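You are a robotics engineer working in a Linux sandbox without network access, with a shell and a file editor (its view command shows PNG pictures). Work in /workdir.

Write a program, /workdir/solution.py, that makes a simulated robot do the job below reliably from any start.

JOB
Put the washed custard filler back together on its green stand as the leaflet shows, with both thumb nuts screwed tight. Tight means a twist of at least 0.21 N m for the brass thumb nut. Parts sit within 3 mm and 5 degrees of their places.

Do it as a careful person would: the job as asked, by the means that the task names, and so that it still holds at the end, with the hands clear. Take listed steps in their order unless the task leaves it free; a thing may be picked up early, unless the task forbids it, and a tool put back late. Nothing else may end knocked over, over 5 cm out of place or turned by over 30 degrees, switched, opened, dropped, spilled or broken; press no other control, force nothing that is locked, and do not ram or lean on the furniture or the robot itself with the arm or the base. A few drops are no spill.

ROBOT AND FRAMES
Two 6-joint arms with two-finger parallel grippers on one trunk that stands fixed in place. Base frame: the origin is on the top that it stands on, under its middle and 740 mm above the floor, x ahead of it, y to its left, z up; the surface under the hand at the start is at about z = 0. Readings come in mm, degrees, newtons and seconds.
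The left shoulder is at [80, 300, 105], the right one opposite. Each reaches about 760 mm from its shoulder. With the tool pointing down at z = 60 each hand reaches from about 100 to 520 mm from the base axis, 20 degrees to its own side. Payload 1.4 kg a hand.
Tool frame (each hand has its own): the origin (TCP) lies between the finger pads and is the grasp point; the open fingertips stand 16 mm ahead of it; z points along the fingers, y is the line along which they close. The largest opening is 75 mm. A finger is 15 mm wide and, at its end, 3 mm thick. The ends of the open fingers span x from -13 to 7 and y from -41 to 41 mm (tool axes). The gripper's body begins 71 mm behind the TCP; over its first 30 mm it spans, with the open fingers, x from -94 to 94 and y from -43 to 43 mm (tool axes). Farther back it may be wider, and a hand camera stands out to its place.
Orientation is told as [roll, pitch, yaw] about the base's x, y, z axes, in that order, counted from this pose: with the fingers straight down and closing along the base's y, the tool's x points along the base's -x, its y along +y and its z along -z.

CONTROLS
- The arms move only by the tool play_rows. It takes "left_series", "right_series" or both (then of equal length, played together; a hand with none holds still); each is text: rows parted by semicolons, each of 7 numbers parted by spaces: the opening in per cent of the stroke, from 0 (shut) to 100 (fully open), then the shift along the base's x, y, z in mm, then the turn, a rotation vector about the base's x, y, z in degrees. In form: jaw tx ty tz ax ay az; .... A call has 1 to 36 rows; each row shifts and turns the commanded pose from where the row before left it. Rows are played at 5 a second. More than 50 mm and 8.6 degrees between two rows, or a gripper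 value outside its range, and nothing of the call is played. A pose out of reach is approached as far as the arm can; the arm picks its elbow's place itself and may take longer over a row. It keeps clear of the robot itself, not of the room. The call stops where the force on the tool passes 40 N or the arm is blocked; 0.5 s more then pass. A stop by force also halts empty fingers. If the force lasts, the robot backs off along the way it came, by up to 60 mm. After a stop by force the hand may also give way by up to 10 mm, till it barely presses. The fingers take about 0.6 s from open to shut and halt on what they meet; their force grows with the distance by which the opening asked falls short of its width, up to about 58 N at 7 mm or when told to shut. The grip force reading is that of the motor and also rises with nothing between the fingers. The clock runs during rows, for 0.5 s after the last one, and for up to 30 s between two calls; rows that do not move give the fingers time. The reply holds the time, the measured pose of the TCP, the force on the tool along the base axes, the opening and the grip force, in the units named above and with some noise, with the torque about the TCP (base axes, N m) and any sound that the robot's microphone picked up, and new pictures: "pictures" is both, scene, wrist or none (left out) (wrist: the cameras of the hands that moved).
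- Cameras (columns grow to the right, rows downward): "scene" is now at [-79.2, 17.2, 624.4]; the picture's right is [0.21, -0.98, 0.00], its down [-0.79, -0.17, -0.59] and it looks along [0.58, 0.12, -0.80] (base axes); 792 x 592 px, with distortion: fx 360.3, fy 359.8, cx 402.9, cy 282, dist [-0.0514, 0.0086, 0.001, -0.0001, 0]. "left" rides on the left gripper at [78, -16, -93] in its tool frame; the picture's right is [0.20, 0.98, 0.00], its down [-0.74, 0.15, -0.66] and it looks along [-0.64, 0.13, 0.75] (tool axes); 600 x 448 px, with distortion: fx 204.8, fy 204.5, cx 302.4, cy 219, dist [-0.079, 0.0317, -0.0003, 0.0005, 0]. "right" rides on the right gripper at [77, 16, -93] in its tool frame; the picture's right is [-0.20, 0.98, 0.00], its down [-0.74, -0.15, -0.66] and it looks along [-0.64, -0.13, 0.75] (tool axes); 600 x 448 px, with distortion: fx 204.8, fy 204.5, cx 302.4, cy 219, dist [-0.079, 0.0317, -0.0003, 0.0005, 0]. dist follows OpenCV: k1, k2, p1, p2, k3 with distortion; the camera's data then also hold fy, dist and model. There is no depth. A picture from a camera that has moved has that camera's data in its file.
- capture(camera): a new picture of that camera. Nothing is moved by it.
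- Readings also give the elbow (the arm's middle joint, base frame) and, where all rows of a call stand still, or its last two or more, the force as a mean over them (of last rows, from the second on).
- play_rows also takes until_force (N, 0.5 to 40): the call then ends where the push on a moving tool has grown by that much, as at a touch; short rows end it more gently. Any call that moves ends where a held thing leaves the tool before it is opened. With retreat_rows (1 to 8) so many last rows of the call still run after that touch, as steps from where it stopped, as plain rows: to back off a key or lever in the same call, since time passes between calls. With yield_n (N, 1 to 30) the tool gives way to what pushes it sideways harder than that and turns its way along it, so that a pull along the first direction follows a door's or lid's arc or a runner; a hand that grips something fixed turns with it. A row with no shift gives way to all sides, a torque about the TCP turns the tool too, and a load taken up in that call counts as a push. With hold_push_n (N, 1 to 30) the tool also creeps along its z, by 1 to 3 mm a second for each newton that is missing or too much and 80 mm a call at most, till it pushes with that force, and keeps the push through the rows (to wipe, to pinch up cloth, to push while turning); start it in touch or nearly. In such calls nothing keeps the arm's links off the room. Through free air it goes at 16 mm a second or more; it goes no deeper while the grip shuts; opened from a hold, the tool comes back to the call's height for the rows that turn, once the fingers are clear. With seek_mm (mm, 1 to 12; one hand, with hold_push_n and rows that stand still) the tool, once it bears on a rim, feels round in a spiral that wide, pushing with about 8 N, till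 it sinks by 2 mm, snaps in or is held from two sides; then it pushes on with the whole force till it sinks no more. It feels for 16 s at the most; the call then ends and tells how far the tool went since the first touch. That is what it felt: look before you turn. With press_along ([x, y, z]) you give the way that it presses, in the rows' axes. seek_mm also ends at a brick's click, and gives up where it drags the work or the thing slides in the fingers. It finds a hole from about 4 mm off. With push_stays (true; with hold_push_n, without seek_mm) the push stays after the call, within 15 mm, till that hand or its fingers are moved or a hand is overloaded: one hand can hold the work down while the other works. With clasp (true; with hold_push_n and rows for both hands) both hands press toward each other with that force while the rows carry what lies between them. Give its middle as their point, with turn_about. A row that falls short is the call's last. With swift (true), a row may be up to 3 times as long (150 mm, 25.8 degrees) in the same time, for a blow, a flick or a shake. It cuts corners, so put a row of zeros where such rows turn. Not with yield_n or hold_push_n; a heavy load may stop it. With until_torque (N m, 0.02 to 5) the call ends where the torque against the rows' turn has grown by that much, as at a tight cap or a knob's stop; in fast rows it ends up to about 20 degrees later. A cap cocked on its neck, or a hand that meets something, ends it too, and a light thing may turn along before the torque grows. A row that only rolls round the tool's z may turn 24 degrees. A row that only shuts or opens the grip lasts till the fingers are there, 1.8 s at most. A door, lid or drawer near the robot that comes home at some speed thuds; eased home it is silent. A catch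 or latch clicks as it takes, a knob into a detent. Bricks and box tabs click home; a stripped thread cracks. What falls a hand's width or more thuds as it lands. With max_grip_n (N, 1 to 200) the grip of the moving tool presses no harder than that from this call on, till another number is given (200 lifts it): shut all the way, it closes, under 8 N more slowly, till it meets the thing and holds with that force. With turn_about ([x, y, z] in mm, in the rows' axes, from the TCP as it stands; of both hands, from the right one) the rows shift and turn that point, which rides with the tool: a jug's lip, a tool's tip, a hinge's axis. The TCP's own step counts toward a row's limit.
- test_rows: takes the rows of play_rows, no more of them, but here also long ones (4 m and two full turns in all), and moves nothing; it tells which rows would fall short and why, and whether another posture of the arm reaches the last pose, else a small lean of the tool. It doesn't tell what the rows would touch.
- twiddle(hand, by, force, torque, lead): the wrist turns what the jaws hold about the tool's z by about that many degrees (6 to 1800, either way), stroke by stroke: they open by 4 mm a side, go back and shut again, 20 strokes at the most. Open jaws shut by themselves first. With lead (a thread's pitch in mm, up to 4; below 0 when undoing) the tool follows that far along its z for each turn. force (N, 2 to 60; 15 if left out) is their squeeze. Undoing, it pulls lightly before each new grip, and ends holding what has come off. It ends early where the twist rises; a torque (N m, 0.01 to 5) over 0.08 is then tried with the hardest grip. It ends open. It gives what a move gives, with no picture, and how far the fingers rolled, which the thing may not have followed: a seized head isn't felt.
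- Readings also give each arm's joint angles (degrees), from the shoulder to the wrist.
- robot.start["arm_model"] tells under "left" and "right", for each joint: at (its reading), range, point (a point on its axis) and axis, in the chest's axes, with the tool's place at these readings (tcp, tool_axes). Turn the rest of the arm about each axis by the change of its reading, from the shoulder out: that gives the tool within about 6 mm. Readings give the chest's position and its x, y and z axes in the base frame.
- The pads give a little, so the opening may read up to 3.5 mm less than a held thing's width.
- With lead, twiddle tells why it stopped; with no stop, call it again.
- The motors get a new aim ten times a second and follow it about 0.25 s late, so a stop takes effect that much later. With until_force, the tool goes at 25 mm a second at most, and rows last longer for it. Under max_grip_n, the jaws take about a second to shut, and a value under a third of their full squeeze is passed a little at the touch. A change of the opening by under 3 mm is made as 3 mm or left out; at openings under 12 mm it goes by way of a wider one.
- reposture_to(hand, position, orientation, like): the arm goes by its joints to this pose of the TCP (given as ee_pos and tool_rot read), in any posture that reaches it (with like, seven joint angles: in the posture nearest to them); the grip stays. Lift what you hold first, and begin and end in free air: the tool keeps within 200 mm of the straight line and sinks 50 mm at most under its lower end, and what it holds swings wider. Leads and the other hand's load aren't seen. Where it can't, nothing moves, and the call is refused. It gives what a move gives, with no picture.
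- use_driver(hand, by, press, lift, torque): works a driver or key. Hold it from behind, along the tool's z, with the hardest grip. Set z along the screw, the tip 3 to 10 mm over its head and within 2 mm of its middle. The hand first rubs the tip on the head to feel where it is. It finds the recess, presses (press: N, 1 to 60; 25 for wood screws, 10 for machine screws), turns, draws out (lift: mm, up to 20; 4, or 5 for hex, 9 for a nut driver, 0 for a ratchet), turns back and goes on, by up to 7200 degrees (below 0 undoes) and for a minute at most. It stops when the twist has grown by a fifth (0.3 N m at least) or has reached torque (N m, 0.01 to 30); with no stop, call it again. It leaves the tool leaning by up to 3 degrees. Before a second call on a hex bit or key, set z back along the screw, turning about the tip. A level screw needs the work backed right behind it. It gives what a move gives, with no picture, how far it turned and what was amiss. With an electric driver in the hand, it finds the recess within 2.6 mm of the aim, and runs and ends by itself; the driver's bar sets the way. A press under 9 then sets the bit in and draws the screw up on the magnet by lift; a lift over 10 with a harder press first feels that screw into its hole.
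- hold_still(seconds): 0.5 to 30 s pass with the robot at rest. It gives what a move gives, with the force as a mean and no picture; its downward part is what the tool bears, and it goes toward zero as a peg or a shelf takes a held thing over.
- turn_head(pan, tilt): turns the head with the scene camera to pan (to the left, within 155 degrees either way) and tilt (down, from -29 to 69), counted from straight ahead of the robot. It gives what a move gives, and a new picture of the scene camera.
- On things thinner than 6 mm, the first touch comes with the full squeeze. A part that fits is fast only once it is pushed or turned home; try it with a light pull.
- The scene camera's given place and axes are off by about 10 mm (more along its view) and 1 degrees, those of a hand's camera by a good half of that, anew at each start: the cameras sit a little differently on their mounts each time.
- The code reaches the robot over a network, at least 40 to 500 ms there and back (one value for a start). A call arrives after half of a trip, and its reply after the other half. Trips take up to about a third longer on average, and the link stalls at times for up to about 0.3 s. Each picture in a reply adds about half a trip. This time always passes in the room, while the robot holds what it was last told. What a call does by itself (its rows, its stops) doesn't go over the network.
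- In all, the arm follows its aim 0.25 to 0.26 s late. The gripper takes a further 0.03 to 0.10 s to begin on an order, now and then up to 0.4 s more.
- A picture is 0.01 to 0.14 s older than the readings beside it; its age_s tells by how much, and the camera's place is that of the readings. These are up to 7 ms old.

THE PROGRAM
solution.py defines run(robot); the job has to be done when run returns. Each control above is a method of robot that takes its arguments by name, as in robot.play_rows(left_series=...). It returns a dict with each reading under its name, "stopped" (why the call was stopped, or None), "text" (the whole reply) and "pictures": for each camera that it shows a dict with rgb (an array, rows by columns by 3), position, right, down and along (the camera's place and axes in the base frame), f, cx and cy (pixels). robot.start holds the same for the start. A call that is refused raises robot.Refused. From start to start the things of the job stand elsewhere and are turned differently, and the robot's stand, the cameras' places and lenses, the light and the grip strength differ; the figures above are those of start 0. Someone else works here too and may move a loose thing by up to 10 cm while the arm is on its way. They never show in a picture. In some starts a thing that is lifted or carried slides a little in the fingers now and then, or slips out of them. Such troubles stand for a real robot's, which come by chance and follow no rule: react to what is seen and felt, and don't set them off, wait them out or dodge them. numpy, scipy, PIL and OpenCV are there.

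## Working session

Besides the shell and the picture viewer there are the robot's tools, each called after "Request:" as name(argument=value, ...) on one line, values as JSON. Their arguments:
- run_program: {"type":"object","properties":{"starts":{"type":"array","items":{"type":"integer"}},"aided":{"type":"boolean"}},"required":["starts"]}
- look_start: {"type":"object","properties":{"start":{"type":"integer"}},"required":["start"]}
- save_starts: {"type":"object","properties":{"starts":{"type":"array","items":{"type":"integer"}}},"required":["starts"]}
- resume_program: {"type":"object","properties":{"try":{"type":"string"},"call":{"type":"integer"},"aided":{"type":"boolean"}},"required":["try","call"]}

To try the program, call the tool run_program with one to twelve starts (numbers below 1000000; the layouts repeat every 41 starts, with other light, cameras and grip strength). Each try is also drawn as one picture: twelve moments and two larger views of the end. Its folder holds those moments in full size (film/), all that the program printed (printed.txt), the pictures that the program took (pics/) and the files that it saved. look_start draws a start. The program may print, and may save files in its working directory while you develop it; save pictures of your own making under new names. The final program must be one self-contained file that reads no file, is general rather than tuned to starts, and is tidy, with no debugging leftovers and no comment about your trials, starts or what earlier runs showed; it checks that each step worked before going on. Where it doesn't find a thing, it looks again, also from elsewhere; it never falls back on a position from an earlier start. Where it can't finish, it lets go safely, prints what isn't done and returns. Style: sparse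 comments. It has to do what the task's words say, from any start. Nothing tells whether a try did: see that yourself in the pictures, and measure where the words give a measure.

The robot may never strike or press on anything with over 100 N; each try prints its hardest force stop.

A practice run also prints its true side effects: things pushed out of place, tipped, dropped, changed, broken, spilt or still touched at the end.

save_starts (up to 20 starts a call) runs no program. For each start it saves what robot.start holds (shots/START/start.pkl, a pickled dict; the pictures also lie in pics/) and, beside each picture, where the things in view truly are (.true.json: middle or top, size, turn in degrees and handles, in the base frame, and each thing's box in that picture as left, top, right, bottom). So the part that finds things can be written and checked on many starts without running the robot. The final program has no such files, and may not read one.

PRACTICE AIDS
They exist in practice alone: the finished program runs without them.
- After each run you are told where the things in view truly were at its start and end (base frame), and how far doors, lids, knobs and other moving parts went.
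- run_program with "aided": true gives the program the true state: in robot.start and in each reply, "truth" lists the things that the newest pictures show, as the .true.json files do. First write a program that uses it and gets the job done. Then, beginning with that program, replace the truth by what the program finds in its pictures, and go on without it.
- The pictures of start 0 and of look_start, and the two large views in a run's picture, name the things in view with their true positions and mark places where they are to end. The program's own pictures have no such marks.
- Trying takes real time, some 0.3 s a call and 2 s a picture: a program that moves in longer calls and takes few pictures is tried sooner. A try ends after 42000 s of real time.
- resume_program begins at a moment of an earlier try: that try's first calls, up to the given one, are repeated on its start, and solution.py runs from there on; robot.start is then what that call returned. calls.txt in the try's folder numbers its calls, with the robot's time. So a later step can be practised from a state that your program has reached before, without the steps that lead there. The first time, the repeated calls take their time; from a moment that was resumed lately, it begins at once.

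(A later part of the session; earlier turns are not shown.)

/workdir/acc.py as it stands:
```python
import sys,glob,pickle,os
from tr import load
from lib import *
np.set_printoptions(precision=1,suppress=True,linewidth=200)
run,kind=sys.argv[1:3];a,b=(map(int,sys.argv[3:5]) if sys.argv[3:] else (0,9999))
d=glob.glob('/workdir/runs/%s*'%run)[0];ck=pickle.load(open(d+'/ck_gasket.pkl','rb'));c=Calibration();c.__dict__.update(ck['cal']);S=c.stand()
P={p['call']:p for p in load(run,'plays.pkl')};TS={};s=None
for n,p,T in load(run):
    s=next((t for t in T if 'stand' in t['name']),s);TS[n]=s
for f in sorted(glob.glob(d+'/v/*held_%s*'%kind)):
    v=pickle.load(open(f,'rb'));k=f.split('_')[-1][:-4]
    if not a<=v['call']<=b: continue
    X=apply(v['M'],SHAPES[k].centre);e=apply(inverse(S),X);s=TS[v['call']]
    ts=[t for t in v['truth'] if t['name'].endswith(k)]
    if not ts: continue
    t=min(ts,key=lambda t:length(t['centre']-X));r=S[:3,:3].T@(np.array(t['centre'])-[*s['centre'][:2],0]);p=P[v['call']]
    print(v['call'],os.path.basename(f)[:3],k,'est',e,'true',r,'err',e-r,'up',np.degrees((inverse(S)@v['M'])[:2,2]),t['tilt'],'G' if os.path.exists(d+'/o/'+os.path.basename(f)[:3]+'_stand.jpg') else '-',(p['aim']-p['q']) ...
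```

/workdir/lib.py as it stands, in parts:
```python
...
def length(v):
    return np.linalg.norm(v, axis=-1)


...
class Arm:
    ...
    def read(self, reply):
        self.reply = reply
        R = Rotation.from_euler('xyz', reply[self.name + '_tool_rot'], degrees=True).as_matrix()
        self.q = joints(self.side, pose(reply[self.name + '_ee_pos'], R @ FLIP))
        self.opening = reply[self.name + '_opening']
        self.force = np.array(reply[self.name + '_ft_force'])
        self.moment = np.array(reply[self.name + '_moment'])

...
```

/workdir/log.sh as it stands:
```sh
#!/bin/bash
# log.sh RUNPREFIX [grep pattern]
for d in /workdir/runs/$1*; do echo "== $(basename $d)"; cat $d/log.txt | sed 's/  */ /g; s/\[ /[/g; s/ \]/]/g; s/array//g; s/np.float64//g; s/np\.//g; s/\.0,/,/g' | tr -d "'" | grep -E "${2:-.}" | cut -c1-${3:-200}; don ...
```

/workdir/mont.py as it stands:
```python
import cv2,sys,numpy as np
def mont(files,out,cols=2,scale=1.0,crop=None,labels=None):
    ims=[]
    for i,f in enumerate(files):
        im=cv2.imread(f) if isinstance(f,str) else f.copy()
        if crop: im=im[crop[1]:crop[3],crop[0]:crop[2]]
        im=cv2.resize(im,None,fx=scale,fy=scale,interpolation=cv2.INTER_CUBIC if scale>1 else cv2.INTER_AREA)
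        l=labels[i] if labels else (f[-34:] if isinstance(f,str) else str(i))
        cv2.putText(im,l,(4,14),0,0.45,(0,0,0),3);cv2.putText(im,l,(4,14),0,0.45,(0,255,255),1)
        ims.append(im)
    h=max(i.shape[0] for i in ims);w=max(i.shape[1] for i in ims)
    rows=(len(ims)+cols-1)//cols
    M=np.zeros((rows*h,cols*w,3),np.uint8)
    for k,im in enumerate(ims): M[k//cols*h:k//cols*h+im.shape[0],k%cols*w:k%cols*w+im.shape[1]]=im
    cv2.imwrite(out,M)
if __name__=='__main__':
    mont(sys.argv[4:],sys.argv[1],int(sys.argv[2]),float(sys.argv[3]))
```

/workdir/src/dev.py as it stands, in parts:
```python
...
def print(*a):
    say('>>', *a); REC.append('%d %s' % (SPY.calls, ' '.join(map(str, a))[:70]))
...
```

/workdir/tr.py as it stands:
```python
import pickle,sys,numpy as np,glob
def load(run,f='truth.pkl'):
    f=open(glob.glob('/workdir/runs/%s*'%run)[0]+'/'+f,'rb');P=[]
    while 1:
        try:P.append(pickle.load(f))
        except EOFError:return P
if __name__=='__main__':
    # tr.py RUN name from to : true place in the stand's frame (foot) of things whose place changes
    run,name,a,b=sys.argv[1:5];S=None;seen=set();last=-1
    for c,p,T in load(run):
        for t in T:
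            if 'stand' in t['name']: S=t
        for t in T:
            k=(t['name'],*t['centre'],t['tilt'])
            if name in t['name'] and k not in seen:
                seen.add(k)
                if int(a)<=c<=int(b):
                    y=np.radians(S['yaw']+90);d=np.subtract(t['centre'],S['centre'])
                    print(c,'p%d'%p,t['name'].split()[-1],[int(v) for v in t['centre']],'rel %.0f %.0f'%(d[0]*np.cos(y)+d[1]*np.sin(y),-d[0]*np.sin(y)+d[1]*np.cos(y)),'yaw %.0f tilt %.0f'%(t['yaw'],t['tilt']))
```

Request:
run_program(starts=[3,4,5,6,7,12,16,17], aided=true)

```text
start 3: the program ran to its end; ended at 645 s after 210 calls; force stops 0; side effects: none; picture: runs/050_start3/film.png
truly, at the start (base frame, mm): custard filler stand middle [367.0, 4.0, 84.0], turned -89.0 degrees; white nozzle middle [193.0, 185.0, 26.0], turned -61.0 degrees; white nozzle middle [482.0, 168.0, 26.0], turned -133.0 degrees; white nozzle middle [477.0, 8.0, 26.0], turned -113.0 degrees; blue gasket middle [305.0, -310.0, 18.0], turned -90.0 degrees; red valve middle [295.0, 370.0, 42.0], turned -90.0 degrees; red valve middle [295.0, 300.0, 42.0], turned -90.0 degrees; red valve middle [295.0, 230.0, 42.0], turned -90.0 degrees; amber barrel middle [433.0, 472.0, 31.0], turned 68.0 degrees; amber barrel middle [539.0, 359.0, 31.0], turned -7.0 degrees; amber barrel middle [216.0, 396.0, 31.0], turned 10.0 degrees; clamp plate middle [395.0, -310.0, 19.0], turned -90.0 degrees; wooden push bar middle [209.0, -228.0, 9.0], turned -56.0 degrees; black piston middle [459.0, 290.0, 44.0], turned -104.0 degrees; black piston middle [116.0, 87.0, 44.0], turned 50.0 degrees; black piston middle [162.0, -35.0, 44.0], turned 66.0 degrees
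truly, at the end (base frame, mm): custard filler stand middle [367.0, 4.0, 84.0], turned -89.0 degrees; white nozzle middle [367.0, 4.0, 74.0], turned -162.0 degrees; blue gasket middle [367.0, 4.0, 82.0], turned 91.0 degrees; amber barrel middle [366.0, 5.0, 115.0], turned 9.0 degrees; amber barrel middle [368.0, -71.0, 115.0], turned -66.0 degrees; amber barrel middle [364.0, 80.0, 115.0], turned -95.0 degrees; clamp plate middle [366.0, 4.0, 149.0], turned 91.0 degrees; wooden push bar middle [209.0, -228.0, 9.0], turned -56.0 degrees; black piston middle [459.0, 290.0, 44.0], turned -104.0 degrees; black piston middle [116.0, 87.0, 44.0], turned 50.0 degrees; black piston middle [162.0, -35.0, 44.0], turned 66.0 degrees; brass thumb nut middle [264.0, 149.0, 9.0], turned 69.0 degrees; brass thumb nut middle [236.0, 90.0, 9.0], turned 110.0 degrees
209 Giving up: until | 210 Not done: 2 x nut not in place, 3 x piston not in place, 1 x bar not i cpu 45 wall 691 rss 289

start 4: the program ran to its end; ended at 906 s after 303 calls; force stops 0; side effects: filler plate is still touched; picture: runs/050_start4/film.png
truly, at the start (base frame, mm): custard filler stand middle [363.0, -105.0, 84.0], turned -96.0 degrees; white nozzle middle [304.0, 380.0, 26.0], turned 108.0 degrees; white nozzle middle [185.0, -102.0, 26.0], turned -83.0 degrees; white nozzle middle [148.0, -6.0, 26.0], turned 125.0 degrees; blue gasket middle [305.0, -410.0, 18.0], turned -90.0 degrees; red valve middle [295.0, 270.0, 42.0], turned -90.0 degrees; red valve middle [295.0, 200.0, 42.0], turned -90.0 degrees; red valve middle [295.0, 130.0, 42.0], turned -90.0 degrees; amber barrel middle [516.0, 145.0, 31.0], turned -49.0 degrees; amber barrel middle [483.0, 314.0,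 31.0], turned -112.0 degrees; amber barrel middle [414.0, 117.0, 31.0], turned 33.0 degrees; clamp plate middle [395.0, -410.0, 19.0], turned -90.0 degrees; wooden push bar middle [546.0, -452.0, 20.0], turned -6.0 degrees; black piston middle [516.0, -39.0, 44.0], turned 119.0 degrees; black piston middle [533.0, -315.0, 44.0], turned -117.0 degrees; black piston middle [495.0, -179.0, 44.0], turned -37.0 degrees
truly, at the end (base frame, mm): custard filler stand middle [363.0, -105.0, 84.0], turned -96.0 degrees; white nozzle middle [355.0, -180.0, 74.0], turned 95.0 degrees; blue gasket middle [364.0, -105.0, 82.0], turned 84.0 degrees; red valve middle [355.0, -179.0, 95.0], turned -107.0 degrees; amber barrel middle [362.0, -105.0, 115.0], turned -86.0 degrees; amber barrel middle [355.0, -179.0, 115.0], turned -179.0 degrees; amber barrel middle [371.0, -28.0, 115.0], turned -19.0 degrees; clamp plate middle [371.0, -31.0, 171.0], turned 84.0 degrees; wooden push bar middle [546.0, -452.0, 20.0], turned -6.0 degrees; black piston middle [516.0, -39.0, 44.0], turned 119.0 degrees; black piston middle [533.0, -315.0, 44.0], turned -117.0 degrees; black piston middle [495.0, -179.0, 44.0], turned -37.0 degrees; brass thumb nut middle [140.0, 203.0, 9.0], turned -180.0 degrees; brass thumb nut middle [161.0, -206.0, 9.0], turned 43.0 degrees; leaflet middle [689.0, -100.0, 133.0], turned -90.0 degrees
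213 the plate does not go in | 244 the plate does not go in | 275 the plate does not go in | P: raise RuntimeError('cap')
                                               ^^^^^^^^^^^^^^^^^^^^^^^^^
RuntimeError: cap
 cpu 60 wall 1305 rss 303

start 5: the program ran to its end; ended at 1328 s after 306 calls; force stops 0; side effects: none; picture: runs/050_start5/film.png
truly, at the start (base frame, mm): custard filler stand middle [363.0, -80.0, 84.0], turned -83.0 degrees; white nozzle middle [272.0, 320.0, 26.0], turned 9.0 degrees; white nozzle middle [523.0, 111.0, 26.0], turned -87.0 degrees; white nozzle middle [172.0, 212.0, 26.0], turned -100.0 degrees; blue gasket middle [305.0, -410.0, 18.0], turned -90.0 degrees; red valve middle [295.0, 270.0, 42.0], turned -90.0 degrees; red valve middle [295.0, 200.0, 42.0], turned -90.0 degrees; red valve middle [295.0, 130.0, 42.0], turned -90.0 degrees; amber barrel middle [454.0, 262.0, 31.0], turned -55.0 degrees; amber barrel middle [161.0, -4.0, 31.0], turned 7.0 degrees; amber barrel middle [338.0, 359.0, 31.0], turned 129.0 degrees; clamp plate middle [395.0, -410.0, 19.0], turned -90.0 degrees; wooden push bar middle [534.0, -420.0, 20.0], turned -142.0 degrees; black piston middle [492.0, -150.0, 44.0], turned -108.0 degrees; black piston middle [493.0, -285.0, 44.0], turned 105.0 degrees; black piston middle [230.0, -249.0, 44.0], turned 3.0 degrees
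truly, at the end (base frame, mm): custard filler stand middle [363.0, -80.0, 84.0], turned -83.0 degrees; white nozzle middle [362.0, -80.0, 74.0], turned -2.0 degrees; white nozzle middle [548.0, 191.0, 26.0], turned 50.0 degrees; white nozzle middle [353.0, -5.0, 74.0], turned -167.0 degrees; blue gasket middle [362.0, -80.0, 82.0], turned -83.0 degrees; red valve middle [295.0, 270.0, 42.0], turned -90.0 degrees; red valve middle [295.0, 200.0, 42.0], turned -90.0 degrees; red valve middle [295.0, 130.0, 42.0], turned -90.0 degrees; amber barrel middle [454.0, 262.0, 31.0], turned -55.0 degrees; amber barrel middle [161.0, -4.0, 31.0], turned 7.0 degrees; amber barrel middle [338.0, 359.0, 31.0], turned 129.0 degrees; clamp plate middle [395.0, -410.0, 19.0], turned -90.0 degrees; wooden push bar middle [534.0, -420.0, 20.0], turned -142.0 degrees; black piston middle [492.0, -150.0, 44.0], turned -108.0 degrees; black piston middle [493.0, -285.0, 44.0], turned 105.0 degrees; black piston middle [230.0, -249.0, 44.0], turned 3.0 degrees
not where it was | 160 a nozzle is not to be found | 169 the nozzle is not where it was | 195 a nozzle is not to be found | 219 a nozzle is not to be found | 244 a nozzle is not to be found | 263 the left hand has nowhere to look from | 268 a nozzle is not to be found | 278 the nozzle is not where it was | 292 the nozzle is not where it was | 305 the nozzle is not where it was | 305 Giving up: too many tries have failed | 306 Not done: 1 x nozzle not in place, 3 x valve not in place, 3 x barrel  cpu 223 wall 1194 rss 300

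start 6: the program ran to its end; ended at 1010 s after 236 calls; force stops 0; side effects: none; picture: runs/050_start6/film.png
truly, at the start (base frame, mm): custard filler stand middle [365.0, 200.0, 84.0], turned -90.0 degrees; white nozzle middle [422.0, 428.0, 26.0], turned 77.0 degrees; white nozzle middle [229.0, 407.0, 26.0], turned -180.0 degrees; white nozzle middle [321.0, 684.0, 26.0], turned 118.0 degrees; blue gasket middle [305.0, -110.0, 18.0], turned -90.0 degrees; red valve middle [295.0, 570.0, 42.0], turned -90.0 degrees; red valve middle [295.0, 500.0, 42.0], turned -90.0 degrees; red valve middle [295.0, 430.0, 42.0], turned -90.0 degrees; amber barrel middle [437.0, 593.0, 31.0], turned 86.0 degrees; amber barrel middle [229.0, 330.0, 31.0], turned 39.0 degrees; amber barrel middle [468.0, 332.0, 31.0], turned 52.0 degrees; clamp plate middle [395.0, -110.0, 19.0], turned -90.0 degrees; wooden push bar middle [468.0, 53.0, 9.0], turned 84.0 degrees; black piston middle [456.0, 526.0, 44.0], turned 127.0 degrees; black piston middle [231.0, 176.0, 44.0], turned 16.0 degrees; black piston middle [147.0, 149.0, 44.0], turned 83.0 degrees
truly, at the end (base frame, mm): custard filler stand middle [365.0, 200.0, 84.0], turned -90.0 degrees; white nozzle middle [365.0, 200.0, 74.0], turned 48.0 degrees; white nozzle middle [209.0, 438.0, 26.0], turned -114.0 degrees; white nozzle middle [365.0, 124.0, 74.0], turned 44.0 degrees; blue gasket middle [364.0, 200.0, 82.0], turned -90.0 degrees; red valve middle [295.0, 570.0, 42.0], turned -90.0 degrees; red valve middle [295.0, 500.0, 42.0], turned -90.0 degrees; red valve middle [295.0, 430.0, 42.0], turned -90.0 degrees; amber barrel middle [437.0, 593.0, 31.0], turned 86.0 degrees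; amber barrel middle [229.0, 330.0, 31.0], turned 39.0 degrees; amber barrel middle [468.0, 332.0, 31.0], turned 52.0 degrees; clamp plate middle [395.0, -110.0, 19.0], turned -90.0 degrees; wooden push bar middle [468.0, 53.0, 9.0], turned 84.0 degrees; black piston middle [456.0, 526.0, 44.0], turned 127.0 degrees; black piston middle [231.0, 176.0, 44.0], turned 16.0 degrees; black piston middle [147.0, 149.0, 44.0], turned 83.0 degrees
| 116 the nozzle is not where it was | 129 the nozzle is not where it was | 143 the nozzle is not where it was | 156 the nozzle is not where it was | 165 the right arm was stopped: it fell short | 177 the nozzle is not where it was | 194 the nozzle is not where it was | 204 the nozzle is not where it was | 216 the nozzle is not where it was | 235 the nozzle is not where it was | 235 Giving up: too many tries have failed | 236 Not done: 1 x nozzle not in place, 3 x valve not in place, 3 x barrel  cpu 176 wall 953 rss 294

start 7: the program ran to its end; ended at 990 s after 288 calls; force stops 0; side effects: none; picture: runs/050_start7/film.png
truly, at the start (base frame, mm): custard filler stand middle [315.0, 250.0, 84.0], turned -90.0 degrees; white nozzle middle [304.0, 688.0, 26.0], turned 98.0 degrees; white nozzle middle [481.0, 613.0, 26.0], turned -173.0 degrees; white nozzle middle [298.0, 433.0, 26.0], turned -172.0 degrees; blue gasket middle [255.0, -60.0, 18.0], turned -90.0 degrees; red valve middle [245.0, 620.0, 42.0], turned -90.0 degrees; red valve middle [245.0, 550.0, 42.0], turned -90.0 degrees; red valve middle [245.0, 480.0, 42.0], turned -90.0 degrees; amber barrel middle [71.0, 486.0, 31.0], turned -107.0 degrees; amber barrel middle [369.0, 463.0, 31.0], turned -176.0 degrees; amber barrel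 middle [550.0, 490.0, 31.0], turned 35.0 degrees; clamp plate middle [345.0, -60.0, 19.0], turned -90.0 degrees; wooden push bar middle [470.0, -124.0, 9.0], turned 42.0 degrees; black piston middle [433.0, 191.0, 44.0], turned -89.0 degrees; black piston middle [176.0, 216.0, 44.0], turned -161.0 degrees; black piston middle [168.0, 368.0, 44.0], turned 50.0 degrees
truly, at the end (base frame, mm): custard filler stand middle [315.0, 250.0, 84.0], turned -90.0 degrees; white nozzle middle [315.0, 326.0, 74.0], turned 64.0 degrees; blue gasket middle [315.0, 250.0, 82.0], turned -90.0 degrees; red valve middle [314.0, 325.0, 95.0], turned -135.0 degrees; amber barrel middle [316.0, 250.0, 115.0], turned 132.0 degrees; amber barrel middle [315.0, 326.0, 115.0], turned 109.0 degrees; amber barrel middle [314.0, 175.0, 115.0], turned 35.0 degrees; clamp plate middle [315.0, 250.0, 149.0], turned -90.0 degrees; wooden push bar middle [470.0, -124.0, 9.0], turned 42.0 degrees; black piston middle [433.0, 191.0, 44.0], turned -89.0 degrees; black piston middle [176.0, 216.0, 44.0], turned -161.0 degrees; black piston middle [168.0, 368.0, 44.0], turned 50.0 degrees; brass thumb nut middle [165.0, 10.0, 9.0], turned 114.0 degrees; brass thumb nut middle [110.0, -132.0, 9.0], turned 56.0 degrees; leaflet middle [594.0, 222.0, 133.0], turned -84.0 degrees
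85 the nozzle is not where it was | 105 a nozzle is not to be found | 116 the nozzle is not where it was | 138 a nozzle is not to be found | 148 the nozzle is not where it was | 158 the nozzle is not where it was | 287 Giving up: until | 288 Not done: 2 x nut not in place, 3 x piston not in place, 1 x bar not i cpu 131 wall 1031 rss 298

start 12: the program ran to its end; ended at 882 s after 313 calls; force stops 0; side effects: none; picture: runs/050_start12/film.png
truly, at the start (base frame, mm): custard filler stand middle [350.0, 192.0, 84.0], turned -94.0 degrees; white nozzle middle [239.0, 449.0, 26.0], turned -95.0 degrees; white nozzle middle [191.0, 308.0, 26.0], turned 146.0 degrees; white nozzle middle [183.0, 113.0, 26.0], turned 99.0 degrees; blue gasket middle [305.0, -110.0, 18.0], turned -90.0 degrees; red valve middle [295.0, 570.0, 42.0], turned -90.0 degrees; red valve middle [295.0, 500.0, 42.0], turned -90.0 degrees; red valve middle [295.0, 430.0, 42.0], turned -90.0 degrees; amber barrel middle [86.0, 520.0, 31.0], turned 71.0 degrees; amber barrel middle [401.0, 436.0, 31.0], turned -168.0 degrees; amber barrel middle [556.0, 459.0, 31.0], turned -97.0 degrees; clamp plate middle [395.0, -110.0, 19.0], turned -90.0 degrees; wooden push bar middle [536.0, -156.0, 17.0], turned -55.0 degrees; black piston middle [239.0, 234.0, 44.0], turned 54.0 degrees; black piston middle [452.0, 69.0, 44.0], turned 6.0 degrees; black piston middle [545.0, 283.0, 44.0], turned 39.0 degrees
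truly, at the end (base frame, mm): custard filler stand middle [350.0, 192.0, 84.0], turned -94.0 degrees; white nozzle middle [355.0, 268.0, 74.0], turned -14.0 degrees; blue gasket middle [351.0, 192.0, 82.0], turned -94.0 degrees; red valve middle [355.0, 268.0, 95.0], turned -141.0 degrees; amber barrel middle [349.0, 194.0, 115.0], turned -37.0 degrees; amber barrel middle [355.0, 268.0, 115.0], turned 146.0 degrees; amber barrel middle [345.0, 117.0, 115.0], turned -160.0 degrees; clamp plate middle [351.0, 192.0, 149.0], turned -94.0 degrees; wooden push bar middle [536.0, -156.0, 17.0], turned -55.0 degrees; black piston middle [239.0, 234.0, 44.0], turned 54.0 degrees; black piston middle [452.0, 69.0, 44.0], turned 6.0 degrees; black piston middle [545.0, 283.0, 44.0], turned 39.0 degrees; brass thumb nut middle [535.0, 106.0, 9.0], turned -44.0 degrees; brass thumb nut middle [78.0, 89.0, 9.0], turned -163.0 degrees
55 the gasket does not go in | 86 the gasket does not go in | 146 the nozzle is not where it was | 312 Giving up: until | 313 Not done: 2 x nut not in place, 3 x piston not in place, 1 x bar not i cpu 74 wall 1115 rss 291

start 16: the program ran to its end; ended at 1165 s after 334 calls; force stops 0; side effects: none; picture: runs/050_start16/film.png
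truly, at the start (base frame, mm): custard filler stand middle [344.0, 213.0, 84.0], turned -99.0 degrees; white nozzle middle [429.0, 536.0, 26.0], turned -78.0 degrees; white nozzle middle [236.0, 534.0, 26.0], turned -13.0 degrees; white nozzle middle [223.0, 176.0, 26.0], turned 83.0 degrees; blue gasket middle [305.0, -110.0, 18.0], turned -90.0 degrees; red valve middle [295.0, 570.0, 42.0], turned -90.0 degrees; red valve middle [295.0, 500.0, 42.0], turned -90.0 degrees; red valve middle [295.0, 430.0, 42.0], turned -90.0 degrees; amber barrel middle [464.0, 371.0, 31.0], turned 164.0 degrees; amber barrel middle [507.0, 560.0, 31.0], turned -20.0 degrees; amber barrel middle [544.0, 386.0, 31.0], turned 3.0 degrees; clamp plate middle [395.0, -110.0, 19.0], turned -90.0 degrees; wooden push bar middle [212.0, -37.0, 9.0], turned -76.0 degrees; black piston middle [124.0, 462.0, 44.0], turned -158.0 degrees; black piston middle [162.0, 110.0, 44.0], turned 23.0 degrees; black piston middle [468.0, 267.0, 44.0], turned 63.0 degrees
truly, at the end (base frame, mm): custard filler stand middle [344.0, 213.0, 84.0], turned -99.0 degrees; blue gasket middle [344.0, 212.0, 82.0], turned -99.0 degrees; amber barrel middle [344.0, 214.0, 115.0], turned 154.0 degrees; amber barrel middle [331.0, 138.0, 115.0], turned -90.0 degrees; amber barrel middle [355.0, 287.0, 115.0], turned 23.0 degrees; clamp plate middle [344.0, 213.0, 149.0], turned -99.0 degrees; wooden push bar middle [212.0, -37.0, 9.0], turned -76.0 degrees; black piston middle [124.0, 462.0, 44.0], turned -158.0 degrees; black piston middle [162.0, 110.0, 44.0], turned 23.0 degrees; black piston middle [468.0, 267.0, 44.0], turned 63.0 degrees; brass thumb nut middle [494.0, 136.0, 9.0], turned -12.0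 degrees; brass thumb nut middle [470.0, 59.0, 9.0], turned 124.0 degrees
119 the valve is not where it was | 121 the valve is not where it was | 253 the plate is not in its place | 275 a plate is not to be found | 285 the plate is not where it was | 305 a plate is not to be found | 326 a plate is not to be found | P: raise RuntimeError('cap')
                                               ^^^^^^^^^^^^^^^^^^^^^^^^^
RuntimeError: cap
 cpu 108 wall 1304 rss 298

start 17: the program ran to its end; ended at 766 s after 191 calls; force stops 0; side effects: none; picture: runs/050_start17/film.png
truly, at the start (base frame, mm): custard filler stand middle [360.0, -107.0, 84.0], turned -87.0 degrees; white nozzle middle [614.0, 206.0, 26.0], turned -69.0 degrees; white nozzle middle [223.0, -14.0, 26.0], turned -93.0 degrees; white nozzle middle [207.0, -99.0, 26.0], turned 46.0 degrees; blue gasket middle [305.0, -410.0, 18.0], turned -90.0 degrees; red valve middle [295.0, 270.0, 42.0], turned -90.0 degrees; red valve middle [295.0, 200.0, 42.0], turned -90.0 degrees; red valve middle [295.0, 130.0, 42.0], turned -90.0 degrees; amber barrel middle [437.0, 352.0, 31.0], turned -78.0 degrees; amber barrel middle [525.0, 101.0, 31.0], turned 148.0 degrees; amber barrel middle [514.0, 203.0, 31.0], turned 155.0 degrees; clamp plate middle [395.0, -410.0, 19.0], turned -90.0 degrees; wooden push bar middle [463.0, -301.0, 19.0], turned -83.0 degrees; black piston middle [378.0, 79.0, 44.0], turned -90.0 degrees; black piston middle [545.0, -180.0, 44.0], turned 116.0 degrees; black piston middle [194.0, -338.0, 44.0], turned 159.0 degrees
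truly, at the end (base frame, mm): custard filler stand middle [360.0, -107.0, 84.0], turned -87.0 degrees; white nozzle middle [360.0, -107.0, 74.0], turned -104.0 degrees; white nozzle middle [270.0, -83.0, 26.0], turned 160.0 degrees; white nozzle middle [364.0, -182.0, 74.0], turned 50.0 degrees; blue gasket middle [360.0, -107.0, 82.0], turned 93.0 degrees; red valve middle [295.0, 270.0, 42.0], turned -90.0 degrees; red valve middle [295.0, 200.0, 42.0], turned -90.0 degrees; red valve middle [295.0, 130.0, 42.0], turned -90.0 degrees; amber barrel middle [437.0, 352.0, 31.0], turned -78.0 degrees; amber barrel middle [525.0, 101.0, 31.0], turned 148.0 degrees; amber barrel middle [514.0, 203.0, 31.0], turned 155.0 degrees; clamp plate middle [395.0, -410.0, 19.0], turned -90.0 degrees; wooden push bar middle [463.0, -301.0, 19.0], turned -83.0 degrees; black piston middle [378.0, 79.0, 44.0], turned -90.0 degrees; black piston middle [545.0, -180.0, 44.0], turned 116.0 degrees; black piston middle [194.0, -338.0, 44.0], turned 159.0 degrees
ere it was | 136 a nozzle is not to be found | 146 the nozzle is not where it was | 168 a nozzle is not to be found | 176 no way to bring the nozzle | 178 no way to bring the nozzle | 180 no way to bring the nozzle | 182 no way to bring the nozzle | 184 no way to bring the nozzle | 186 no way to bring the nozzle | 188 no way to bring the nozzle | 190 no way to bring the nozzle | 190 Giving up: too many tries have failed | 191 Not done: 1 x nozzle not in place, 3 x valve not in place, 3 x barrel  cpu 210 wall 853 rss 300
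```

```bash
cd /workdir; cat > mv.py <<'E'
# things that changed place while not near the held part's kind
import sys,glob,os,numpy as np
from tr import load
for d in sorted(glob.glob('/workdir/runs/%s*'%sys.argv[1]),key=lambda d:int(d.split('start')[-1])):
    run=os.path.basename(d)+'/';P={p['call']:p for p in load(run[:-1]+'$','plays.pkl')};seen={};out=[]
    for c,p,T in load(run[:-1]+'$'):
        for t in T:
            k=t['name'].split()[-1];X=np.array(t['centre']);L=seen.setdefault(k,[])
            if all(np.linalg.norm(X-Y)>4 or abs(t['tilt']-a)>10 for Y,a in L):
                held=any(P.get(n,{}).get('held')==k for n in (c,c-1))
                if c>16 and not held and X[2]<70: out.append('%d %s %s t%d'%(c,k,X.astype(int).tolist(),t['tilt']))
                L.append((X,t['tilt']))
    print(run,' | '.join(out))
E
python - <<'E'
s=open('/workdir/tr.py').read().replace("glob.glob('/workdir/runs/%s*'%run)[0]","sorted(glob.glob('/workdir/runs/%s*'%run.rstrip('$')))[0]");open('/workdir/tr.py','w').write(s)
E
python mv.py 050; sort -k4 -n /tmp/mem.txt | tail -1
```

```text
050_start3/ 
050_start4/ 
050_start5/ 85 nozzle [548, 191, 26] t179 | 125 nut [499, -8, 9] t0
050_start6/ 44 nozzle [202, 448, 28] t165 | 45 nozzle [209, 438, 26] t180 | 64 nut [256, 71, 9] t0
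050_start7/ 101 nut [165, 10, 9] t0 | 101 nut [110, -132, 9] t0
050_start12/ 
050_start16/ 202 nut [494, 136, 9] t0 | 257 nut [470, 59, 9] t0
050_start17/ 
03:02:49 Mem: 3984 1741 2069 13 405 2243 3.15
```

```bash
cd /workdir && ./log.sh 050 "enter \((gasket|plate)|pick \((gasket|plate)|on_seat \((gasket|plate)|push|on_seat \(nozzle, 0" 90 | sed 's/ p[0-9]*\]/]/; s/ [0-9]*s\]/]/' | tr '\n' ' ' | sed 's/==/\n==/g'
```

```text
== 050_start12 [26] pick (gasket, left, [304, -106, 20.0], 9/3) [90] enter (gasket, ([0.2, -0.1, 0.])) [102] on_seat (gasket, 0, 0.9) [118] on_seat (nozzle, 0, 18.6) [130] push True [133] on_seat (nozzle, 0, 3.5) [142] push True [145] on_seat (nozzle, 0, 0.9) [182] push True [303] pick (plate, left, [398, -104, 19.0], 24/2) [307] enter (plate, ([-0., -0., -0.])) [312] on_seat (plate, 0, -0.1) 
== 050_start16 [26] pick (gasket, left, [311, -112, 19.0], 28/-66) [32] enter (gasket, ([-0.4, -0.6, -0.])) [45] on_seat (gasket, 0, 0.6) [61] on_seat (nozzle, 0, 13.1) [73] push True [76] on_seat (nozzle, 0, 0.9) [210] pick (plate, right, [397, -114, 17.0], -0/11) [223] pick (plate, right, [310, -133, 17.0], 45/-44) [243] enter (plate, ([0.1, 0.3, 0.])) [253] on_seat (plate, 0, None) 
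== 050_start17 [26] pick (gasket, right, [308, -410, 16.0], -24/-12) [29] enter (gasket, ([-0.2, 0.1, 0.])) [40] on_seat (gasket, 0, 0.5) [72] push False [91] on_seat (nozzle, 0, 20.4) [103] push True [106] on_seat (nozzle, 0, 1.0) 
== 050_start3 [25] pick (gasket, right, [301, -314, 17.0], 35/-67) [34] enter (gasket, ([-0.1, -0.6, 0.1])) [44] on_seat (gasket, 0, 0.4) [58] on_seat (nozzle, 0, 18.5) [76] push True [79] on_seat (nozzle, 0, -0.3) [201] pick (plate, right, [391, -314, 17.0], 28/0) [204] enter (plate, ([-0. , 0. , -0.1])) [209] on_seat (plate, 0, 0.1) 
== 050_start4 [24] pick (gasket, right, [304, -413, 15.0], 10/-1) [27] enter (gasket, ([0.2, 0.4, 0.])) [36] on_seat (gasket, 0, 0.6) [65] on_seat (nozzle, 0, 18.1) [75] push True [78] on_seat (nozzle, 0, 0.9) [183] pick (plate, right, [393, -336, 17.0], 24/-0) 
== 050_start5 [24] pick (gasket, right, [303, -411, 17.0], -0/-11) [26] enter (gasket, ([0.3, -0.1, 0.1])) [35] on_seat (gasket, 0, 0.4) [64] on_seat (nozzle, 0, 13.3) [80] push True [83] on_seat (nozzle, 0, 0.7) 
== 050_start6 [27] pick (gasket, left, [300, -107, 20.0], 9/2) [29] enter (gasket, ([-0.4, 0.1, -0.1])) [42] on_seat (gasket, 0, 0.4) [69] on_seat (nozzle, 0, 9.0) [79] push True [82] on_seat (nozzle, 0, 0.9) 
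== 050_start7 [25] pick (gasket, left, [254, -62, 18.0], 17/-65) [27] enter (gasket, ([0. , -0.1, -0.])) [37] on_seat (gasket, 0, 1.4) [50] on_seat (nozzle, 0, 14.4) [67] push True [70] on_seat (nozzle, 0, 1.6) [280] pick (plate, left, [344, -61, 17.0], 17/-11) [282] enter (plate, ([-0.3, -0.1, -0.1])) [287] on_seat (plate, 0, 1.5) 
```

```bash
cd /workdir && ./log.sh 050 "parts" 900 | sed 's/(valve[^)]*), //g; s/(barrel[^)]*), //g; s/(piston[^)]*), //g; s/(rack[^)]*), //g; s/, / /g'; ./log.sh 050_start17 "." 110 | sed -n 8,32p
```

```text
== 050_start12
[16 77s p12] parts [(gasket 306 -103 15 1.5) (plate 395 -101 16 1.3) (bar 542 -145 3 1.7) (nut 75 92 0 1.3) (nut 533 118 -1 1.1) (nozzle 181 118 0 1.4) (nozzle 185 313 1 1.6) (nozzle 533 415 1 1.3) (valve 286 578 24 2.1)] missing [] [leaflet rails]
== 050_start16
[17 84s p12] parts [(gasket 307 -113 17 1.5) (plate 398 -114 16 1.3) (bar 215 -40 0 1.8) (nut 474 57 -1 1.3) (nut 498 133 0 1.2) (nozzle 227 174 0 1.2) (nozzle 431 532 0 1.0) (nozzle 242 535 1 1.0)] missing [] [leaflet rails]
== 050_start17
[17 84s p12] parts [(gasket 308 -410 17 1.5) (plate 398 -409 15 1.2) (bar 469 -303 6 1.7) (nut 135 28 0 1.1) (nut 241 86 0 1.3) (nozzle 210 -99 0 1.2) (nozzle 614 208 0 1.2) (nozzle 224 -14 -1 1.2)] missing [] [leaflet rails]
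== 050_start3
[17 85s p12] parts [(gasket 300 -312 18 1.5) (plate 392 -313 15 1.3) (bar 206 -229 2 1.9) (nut 262 146 -1 1.3) (nut 235 88 -1 1.3) (nozzle 192 182 0 1.4) (nozzle 480 164 0 1.4) (nozzle 475 5 0 1.2) (barrel 440 479 -1 1.3)] missing [] [leaflet rails]
== 050_start4
[16 81s p12] parts [(gasket 304 -411 17 1.6) (plate 393 -335 17 1.0) (bar 544 -459 4 1.3) (nut 139 203 0 1.3) (nut 161 -207 -1 1.4) (nozzle 148 -7 1 1.5) (nozzle 185 -102 1 1.7) (nozzle 303 379 0 1.5)] missing [] [leaflet]
== 050_start5
[17 87s p12] parts [(gasket 304 -411 17 1.5) (plate 396 -412 15 1.3) (bar 545 -432 -1 1.6) (nut 500 -10 0 1.1) (nut 160 -77 0 1.0) (nozzle 174 212 0 1.6) (nozzle 275 319 0 1.5) (nozzle 524 108 0 1.2)] missing [] [leaflet rails]
== 050_start6
[17 82s p12] parts [(gasket 301 -105 16 1.6) (plate 390 -105 17 1.4) (bar 464 59 0 1.8) (nut 251 74 0 1.4) (nut 159 11 -1 1.2) (nozzle 223 411 0 1.4) (nozzle 531 436 0 1.4) (nozzle 504 558 0 1.0) (valve 288 577 24 2.0)] missing [] [leaflet rails]
== 050_start7
[16 78s p12] parts [(gasket 255 -60 15 1.6) (plate 345 -60 15 1.5) (bar 469 -123 1 1.8) (nut 110 -132 0 1.3) (nut 164 9 -2 1.3) (nozzle 297 433 1 1.6) (nozzle 482 618 0 1.1) (nozzle 612 618 0 1.1) (valve 243 615 25 1.6)] missing [] [leaflet rails]
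[26 117s p14] pick (gasket, right, [308, -410, 16.0], -24/-12)
[29 134s p16] enter (gasket, ([-0.2, 0.1, 0.]))
[37 170s p21] lower [-0.5 1.1 85.]
[40 174s p22] q gasket True [0.95 0.84 0.77]
[40 174s p22] on_seat (gasket, 0, 0.5)
[40 174s p22] checkpoint gasket
[47 195s p24] pick (nozzle, right, [209, -98, -0.0], 10)
[49 202s p25] enter (nozzle, ([-0.2, 0.8, -0.]))
[51 209s p25] lower [-0.8 -74.7 70.4]
[54 214s p26] q nozzle True [0.91 0.67 0.89]
[54 214s p26] on_seat (nozzle, -76, 1.9)
[72 244s p27] push False
[75 249s p28] q nozzle True [0.78 0.51 0.88]
[75 249s p28] on_seat (nozzle, -76, 0.6)
[77 259s p29] refine nozzle False [0.07 0.11 1.] at [224. -14.21 -0.62] lean 0.1 jump [0. 0. 0. 0. 0. 0.]
[77 259s p29] refine nozzle False [0.07 0.11 1.] at [224. -14.21 -0.62] lean 0.1 jump [0. 0. 0. 0. 0. 0.]
[77 259s p29] >> the nozzle is not where it was
[79 266s p30] scan hand [nozzle] -> [nozzle] 1.1s
[85 281s p31] pick (nozzle, left, [616, 209, 2.0], 31)
[87 290s p32] enter (nozzle, ([-0.9, -0.1, 0.]))
[88 291s p32] lower [-2.2 1.1 71.2]
[91 296s p33] q nozzle True [0.8 0.5 0.89]
[91 296s p33] on_seat (nozzle, 0, 20.4)
[103 317s p34] push True
[106 322s p35] q nozzle True [0.84 0.72 0.86]
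```

```bash
cd /workdir && sed -i 's/glob.glob(.\/workdir\/runs\/%s\*.%run)\[0\]/sorted(glob.glob("\/workdir\/runs\/%s*"%run))[0]/' acc.py && sed -i "s/,(p\['aim'\]-p\['q'\])\/Arm.SLACK)/,'yaw %.1f'%heading(v['M'][:3,0]),t['yaw']+90)/" acc.py && python acc.py 050_start12 gasket 26 92 | sed 's/  */ /g' | awk 'NR<8 || NR%5==0 || NR>60'; for s in 3 4 5 6 7 16 17; do python acc.py 050_start$s gasket 20 40 | sed 's/  */ /g'| sed -n 2p; done;  python mont.py /tmp/a.png 2 0.9 runs/050_start12/o/016_held.jpg runs/050_start12/o/017_held.jpg runs/050_start12/o/016_stand.jpg runs/050_start12/o/041_held.jpg; ls runs/050_start12/o | sed -n 12,30p | tr '\n' ' '
```

```text
27 016 gasket est [ 3.1 0.5 182.4] true [ 1.1 -0.9 183. ] err [ 2.1 1.5 -0.6] up [ 0.6 -0.1] 1 - yaw -3.5 -4.0
28 017 gasket est [ 1.9 -2.7 170.4] true [ 0.2 -3. 170. ] err [1.7 0.3 0.4] up [ 1.4 -0.1] 2 - yaw -2.8 -4.0
29 018 gasket est [ 2.1 -2.4 177.7] true [ 0.2 -3. 178. ] err [ 1.9 0.6 -0.3] up [ 0.9 -0.1] 1 - yaw -2.8 -4.0
30 019 gasket est [ 1.6 -2.1 170.5] true [ 0.2 -3. 171. ] err [ 1.5 0.9 -0.5] up [ 1.6 -0.1] 2 - yaw -2.9 -4.0
31 020 gasket est [ 1.7 -2.1 177.8] true [ 0.2 -3. 178. ] err [ 1.5 0.9 -0.2] up [ 1.5 -0.2] 2 - yaw -2.9 -4.0
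32 021 gasket est [ 1.7 -2. 170.5] true [ 0.2 -3. 170. ] err [1.5 1. 0.5] up [ 1. -0.1] 1 - yaw -2.7 -4.0
33 022 gasket est [ 2.1 -2.9 177.1] true [ 0.2 -3. 177. ] err [1.9 0.1 0.1] up [ 0.6 -0.2] 1 - yaw -2.6 -4.0
36 025 gasket est [ 1.9 -1.4 170.5] true [ 0.2 -3. 170. ] err [1.8 1.6 0.5] up [ 1.2 -0.1] 2 - yaw -2.7 -3.0
41 030 gasket est [ 1.4 -2.8 177.2] true [ 0.2 -3. 178. ] err [ 1.3 0.2 -0.8] up [ 0.9 -0.1] 1 - yaw -2.8 -4.0
46 035 gasket est [ 0.9 -0.9 170.4] true [ -0.9 -2.1 171. ] err [ 1.8 1.1 -0.6] up [ 0.9 -0.2] 1 - yaw -2.7 -4.0
51 040 gasket est [ 2.5 -1.7 176.3] true [ 1.2 -2.9 177. ] err [ 1.3 1.2 -0.7] up [ 1.5 -0.1] 2 - yaw -3.0 -4.0
58 045 gasket est [ 3. 0. 182.3] true [ 1.1 -0.9 183. ] err [ 1.9 1. -0.7] up [1.7 0.1] 2 - yaw -3.5 -4.0
63 050 gasket est [ 1.3 -0.9 170.2] true [ -0.9 -1.1 170. ] err [2.2 0.1 0.2] up [ 1.1 -0.2] 1 - yaw -2.9 -4.0
68 055 gasket est [ 2.2 -1.1 176.2] true [ 0.2 -3. 177. ] err [ 2. 1.9 -0.8] up [ 1.7 -0.1] 1 - yaw -3.1 -4.0
73 060 gasket est [ 0.7 -2.4 170.4] true [ -0.8 -3.1 170. ] err [1.6 0.7 0.4] up [ 0.8 -0. ] 1 - yaw -2.9 -4.0
78 065 gasket est [ 1.5 -1.2 176.3] true [ -0.8 -3.1 177. ] err [ 2.3 1.9 -0.7] up [ 1.3 -0. ] 1 - yaw -3.2 -4.0
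83 070 gasket est [ -0.1 -1.5 170.4] true [ -1.9 -2.1 170. ] err [1.8 0.6 0.4] up [ 1.2 -0. ] 1 - yaw -2.8 -4.0
90 075 gasket est [ 0.7 -0.5 162.8] true [ -0.9 -1.1 162. ] err [1.6 0.6 0.8] up [-0. 0.1] 0 - yaw -3.1 -4.0
91 076 gasket est [ 1.4 -0.3 153.7] true [ -0.9 -1.1 153. ] err [2.3 0.8 0.7] up [-0.1 0.1] 0 - yaw -3.3 -4.0
92 077 gasket est [ 1.2 0.6 146. ] true [ -0.9 -1.1 147. ] err [ 2.1 1.7 -1. ] up [ 0.5 -2.7] 3 - yaw -3.2 -4.0
28 017 gasket est [ -1.1 -0.1 170.8] true [ -1. 1. 170.] err [-0.1 -1.1 0.8] up [-0.3 -0. ] 1 - yaw -179.1 181.0
27 016 gasket est [ 0.7 0.9 163.6] true [ 0. 0. 164.] err [ 0.7 0.9 -0.4] up [ 3. -0.1] 3 - yaw 173.7 174.0
26 016 gasket est [ 0.6 -0.1 162.7] true [ -0. -0. 163.] err [ 0.6 -0.1 -0.3] up [-4. -0.3] 4 - yaw 7.2 8.0
29 017 gasket est [ -1.3 0.3 162.4] true [ 1. -0. 162.] err [-2.3 0.3 0.4] up [-0.1 -0.6] 1 - yaw 0.1 0.0
27 016 gasket est [ -0. -0.2 162.4] true [ 1. -0. 162.] err [-1. -0.2 0.4] up [-0.2 -0.1] 0 - yaw 0.1 0.0
28 016 gasket est [ -0.3 2.3 171.1] true [ 0.5 3.1 171. ] err [-0.8 -0.8 0.1] up [ 3.3 -0.1] 4 - yaw -9.9 -9.0
29 016 gasket est [ -0.4 0.3 163.6] true [ 1.1 0.9 164. ] err [-1.5 -0.6 -0.4] up [ 0.4 -0.7] 0 - yaw -176.9 183.0
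010_stand.jpg 011_stand.jpg 012_scan.jpg 012_stand.jpg 013_gasket.jpg 015_gasket.jpg 016_held.jpg 017_held.jpg 018_held.jpg 019_held.jpg 020_held.jpg 021_held.jpg 022_held.jpg 023_held.jpg 024_held.jpg 025_held.jpg 026_held.jpg 027_held.jpg 028_held.jpg [ WARN:0@0.017] global loadsave.cpp:275 findDecoder imread_('runs/050_start12/o/016_stand.jpg'): can't open/read file: check file path/integrity
Traceback (most recent call last):
  File "/workdir/mont.py", line 17, in <module>
    mont(sys.argv[4:],sys.argv[1],int(sys.argv[2]),float(sys.argv[3]))
    ~~~~^^^^^^^^^^^^^^^^^^^^^^^^^^^^^^^^^^^^^^^^^^^^^^^^^^^^^^^^^^^^^^
  File "/workdir/mont.py", line 7, in mont
    im=cv2.resize(im,None,fx=scale,fy=scale,interpolation=cv2.INTER_CUBIC if scale>1 else cv2.INTER_AREA)
cv2.error: OpenCV(4.12.0) /io/opencv/modules/imgproc/src/resize.cpp:4208: error: (-215:Assertion failed) !ssize.empty() in function 'resize'
```

```bash
cd /workdir && cat > /tmp/q.py <<'E'
from tr import load
from lib import *
np.set_printoptions(precision=2,suppress=True,linewidth=200)
for p in load('050_start12','plays.pkl'):
    if 26<=p['call']<=32: print(p['call'],p['q'].round(1),p['aim']-p['q'],p['foot'][:3,3],p['force'])
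for s in (3,4,5,6,7,12,16,17):
    F=load('050_start%d'%s,'follow.pkl')
    for side in (1,-1):
        G=[f for f in F if f['side']==side and f['room']>1.5 and f['ok']]
        for tag,H in (('free',[f for f in G if not f['held']]),('held',[f for f in G if f['held']])):
          if len(H)>2:
            m=np.array([f['miss'] for f in H]);dq=np.array([f['dq'] for f in H]);w=np.sign([f['pull'] for f in H])
            print(s,side,tag,len(H),m.mean(0)[:3].round(1),m.std(0)[:3].round(1),'max %.1f'%length(m[:,:3]).max(),'over',np.median(dq*w,0))
    print('   bad',[(f['call'],f['miss'].round(1),round(f['room'],1)) for f in F if not f['ok']])
E
./py /tmp/q.py | sed 's/  */ /g'
```

```text
26 [ 62.3 48.3 46.3 70.4 85.5 -28.9] [ 0.02 1.11 -0.88 0.39 0.04 -0.02] [ 26.3 307.32 60.95] [-2.9 4.4 -2.4]
27 [ 24.4 5. 82.2 83.1 81.4 -71.2] [-0.57 0.64 0.59 0.29 -0.71 -0.8 ] [ 2.47 1.11 180.93] [-0.6 -0.2 0.6]
28 [ 24.4 3.8 86.3 79.6 82.1 -70.7] [ 0.36 -0.13 1.14 -1. 0.32 0.53] [ 1.67 -2.42 168.5 ] [ 1.1 -2.5 6.1]
29 [ 24.3 4.3 84. 81.5 82. -70.7] [-0.05 0.59 -0.69 0.41 0. -0.04] [ 1.91 -2.12 175.55] [-2.4 1.6 -3.3]
30 [ 24.6 3.8 86.2 79.5 82.3 -70.6] [ 0.32 -0.36 1.42 -1.19 0.37 0.56] [ 1.4 -1.84 168.59] [ 2.5 -1.2 5.4]
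31 [ 24.4 4.2 84.1 81.3 82.2 -70.8] [ 0.02 0.79 -0.87 0.61 0.05 0.06] [ 1.44 -1.83 175.73] [-1.8 1.8 -3.5]
32 [ 24.6 4.3 85.7 80.1 82.3 -70.5] [ 0.4 -0.51 1.57 -1.33 0.56 0.52] [ 1.48 -1.71 168.53] [1.8 0.1 5.9]
3 1 free 62 [0.1 0.2 0.1] [1.1 1.4 1.2] max 7.0 over [-0.03 0.09 -0.02 -0.03 0.06 0.18]
3 1 held 9 [-0.6 -1.9 -0.3] [1.3 1.3 1.8] max 4.1 over [ 0.1 -0.01 -0.58 -0.49 0.25 0.25]
3 -1 free 22 [-0.7 -0.2 -0.4] [1.5 2.5 1.6] max 7.8 over [ 0.15 -0.07 0.05 -0.26 -0.1 0.08]
 bad []
4 1 free 40 [-0.3 0.1 -0.2] [1. 1.7 1.3] max 5.0 over [-0.01 0.13 0.01 -0.11 0.04 0.05]
4 1 held 6 [ 0.8 -2.2 0.1] [0.5 0.9 2. ] max 4.1 over [ 0.02 0. -0.49 -0.34 0.12 0.17]
4 -1 free 41 [-0. 0. 0.1] [1. 1.4 1.3] max 6.3 over [-0.16 0.17 0.01 -0.02 -0.12 0.13]
4 -1 held 8 [-0.4 -0.8 -1.1] [1. 1.5 1.6] max 4.9 over [-0.05 0.24 -0.04 -0.46 -0.39 0.26]
 bad []
5 1 free 109 [ 0. -0. 0.] [1.3 1.6 1.5] max 8.8 over [ 0.02 0.03 -0.04 -0.12 0.02 0.03]
5 -1 free 86 [0.1 0.1 0.1] [1.1 1.7 1.5] max 6.3 over [-0.15 0.04 -0.03 -0.08 -0.08 0.12]
 bad []
6 1 free 102 [-0.1 0.1 0. ] [1.1 1.6 1.7] max 8.9 over [ 0.06 0.09 -0. 0.05 0.07 0.11]
6 1 held 3 [-0.6 0.4 0.5] [0.7 1. 0.5] max 2.2 over [ 0.26 0.07 -0.14 0.21 0.1 0.34]
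6 -1 free 28 [0.2 0.5 0.1] [1.4 1.8 1.8] max 5.4 over [-0.12 0.13 -0.03 -0.23 -0.08 0.16]
 bad [(165, array([ 1.3, 0.8, 12.1, 0.1, -2.2, 0.1]), np.float64(23.9))]
7 1 free 114 [-0.1 0.1 0.1] [1.3 1.7 1.4] max 9.8 over [ 0.03 0.03 0.11 -0.04 0.01 0.16]
7 1 held 11 [ 0.4 -0.1 -0.7] [0.9 1.5 1.2] max 3.2 over [-0.05 0.28 0.03 -0.02 0.21 0.06]
7 -1 free 26 [-0.2 0.4 0.1] [1.4 1.8 1.4] max 5.7 over [-0.2 0.02 -0.01 0.04 -0.08 -0.17]
 bad []
12 1 free 98 [-0. 0.1 0.2] [1.2 1.7 1.1] max 6.4 over [-0.14 -0. 0.06 -0.02 0.12 0.1 ]
12 1 held 13 [-0.1 0.3 -0.8] [2.1 1.4 1. ] max 6.0 over [-0.24 0.15 0.13 -0.03 0.26 0.07]
12 -1 free 7 [ 0.4 -0.1 0.5] [2.3 3.5 1. ] max 6.1 over [ 0.28 0.19 -0.17 -0.33 0.34 -0.09]
 bad []
16 1 free 108 [-0. -0.1 0. ] [1.5 1.5 1.7] max 8.4 over [ 0.04 0.13 0.06 -0.08 -0.02 0.19]
16 1 held 10 [ 0.4 -0.2 -0.1] [0.9 1. 2.2] max 5.7 over [ 0.12 0.21 -0.04 -0.15 0.19 0.36]
16 -1 free 45 [-0.1 0.1 0.1] [1.5 1.8 1.6] max 6.0 over [-0.1 0.03 -0.01 -0.03 -0.06 0.04]
16 -1 held 3 [-0.1 1.2 0.4] [0.5 1.1 0.4] max 2.8 over [ 0.15 0.14 -0.04 -0.07 0.05 -0.16]
 bad []
17 1 free 43 [-0.1 -0.3 0.1] [1.4 1.6 1.4] max 6.1 over [ 0.05 -0.02 -0.05 -0.07 -0.04 0.27]
17 -1 free 44 [0.2 0.2 0.3] [1.6 1.6 1.8] max 6.8 over [ 0.08 0.18 0.13 -0.09 -0.07 0.26]
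 bad []
```

```bash
cd /workdir && cat > /tmp/q.py <<'E'
from tr import load
from lib import *
import re
np.set_printoptions(precision=2,suppress=True,linewidth=200)
for s in (3,4,5,6,7,12,16,17):
    run='050_start%d'%s;P={p['call']:p for p in load(run,'plays.pkl')};F=load(run,'follow.pkl')
    E=[int(m) for m in re.findall(r'\[(\d+) [^\]]*\] enter',open('/workdir/runs/%s/log.txt'%run).read())]
    for side in (1,-1):
        a=[abs(P[c]['aim']-P[c]['q']) for c in E if P[c]['side']==side]
        S=[f for f in F if f['side']==side and f['call']-1 in P and abs(P[f['call']-1]['q']-f['q']).max()<5 and f['room']>3 and f['n']>=8]
        b=[abs(P[f['call']]['aim']-P[f['call']]['q']) for f in S]
        if len(a)>1: print(s,side,'peck',len(a),np.median(a,0)[[0,4,5]],'settle',len(b),np.median(b,0),'miss rms',np.sqrt(np.mean(np.square([f['miss'][:3] for f in S]),0)))
E
./py /tmp/q.py | sed 's/  */ /g'
```

```text
3 1 peck 9 [0.33 0.65 0.48] settle 25 [0.41 0.77 0.8 0.62 0.71 0.59] miss rms [0.61 0.87 1.2 ]
3 -1 peck 2 [0.39 0.62 0.54] settle 8 [0.39 0.96 0.47 0.2 1.13 0.67] miss rms [1.52 1.59 1.36]
4 1 peck 6 [0.43 0.75 0.66] settle 13 [0.38 0.77 0.8 0.8 0.82 0.7 ] miss rms [0.58 0.59 0.87]
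4 -1 peck 4 [0.33 0.78 0.67] settle 16 [0.47 0.78 0.79 0.58 0.88 0.59] miss rms [0.68 1.04 1.17]
5 1 peck 2 [0.36 0.67 0.71] settle 10 [0.35 0.58 0.78 0.76 0.8 0.61] miss rms [0.96 0.55 1.31]
6 1 peck 3 [0.41 0.65 0.46] settle 11 [0.2 1.11 0.79 0.6 0.5 0.42] miss rms [1.28 0.94 2.86]
7 1 peck 11 [0.32 0.71 0.55] settle 34 [0.33 1.19 0.64 0.51 0.72 0.59] miss rms [0.74 0.83 0.96]
12 1 peck 11 [0.45 0.66 0.76] settle 46 [0.46 0.94 0.71 0.54 0.63 0.63] miss rms [1.12 1.4 0.97]
16 1 peck 10 [0.31 0.75 0.45] settle 32 [0.31 0.96 0.72 0.65 0.72 0.54] miss rms [0.77 1. 1.36]
17 -1 peck 2 [0.32 0.84 0.68] settle 9 [0.33 0.74 0.7 0.61 0.87 0.49] miss rms [1. 0.66 0.78]
```

```bash
cd /workdir && python - <<'E'
import cv2,numpy as np,pickle
L=[]
for s in (6,7,12,16):
    v=pickle.load(open('runs/050_start%d/v/012_scan.pkl'%s,'rb'));L.append(cv2.resize(v['raw'][120:420,0:420,::-1],None,fx=2,fy=2,interpolation=cv2.INTER_CUBIC))
cv2.imwrite('/tmp/a.png',np.vstack([np.hstack(L[:2]),np.hstack(L[2:])]))
E
```

```text
(no output)
```

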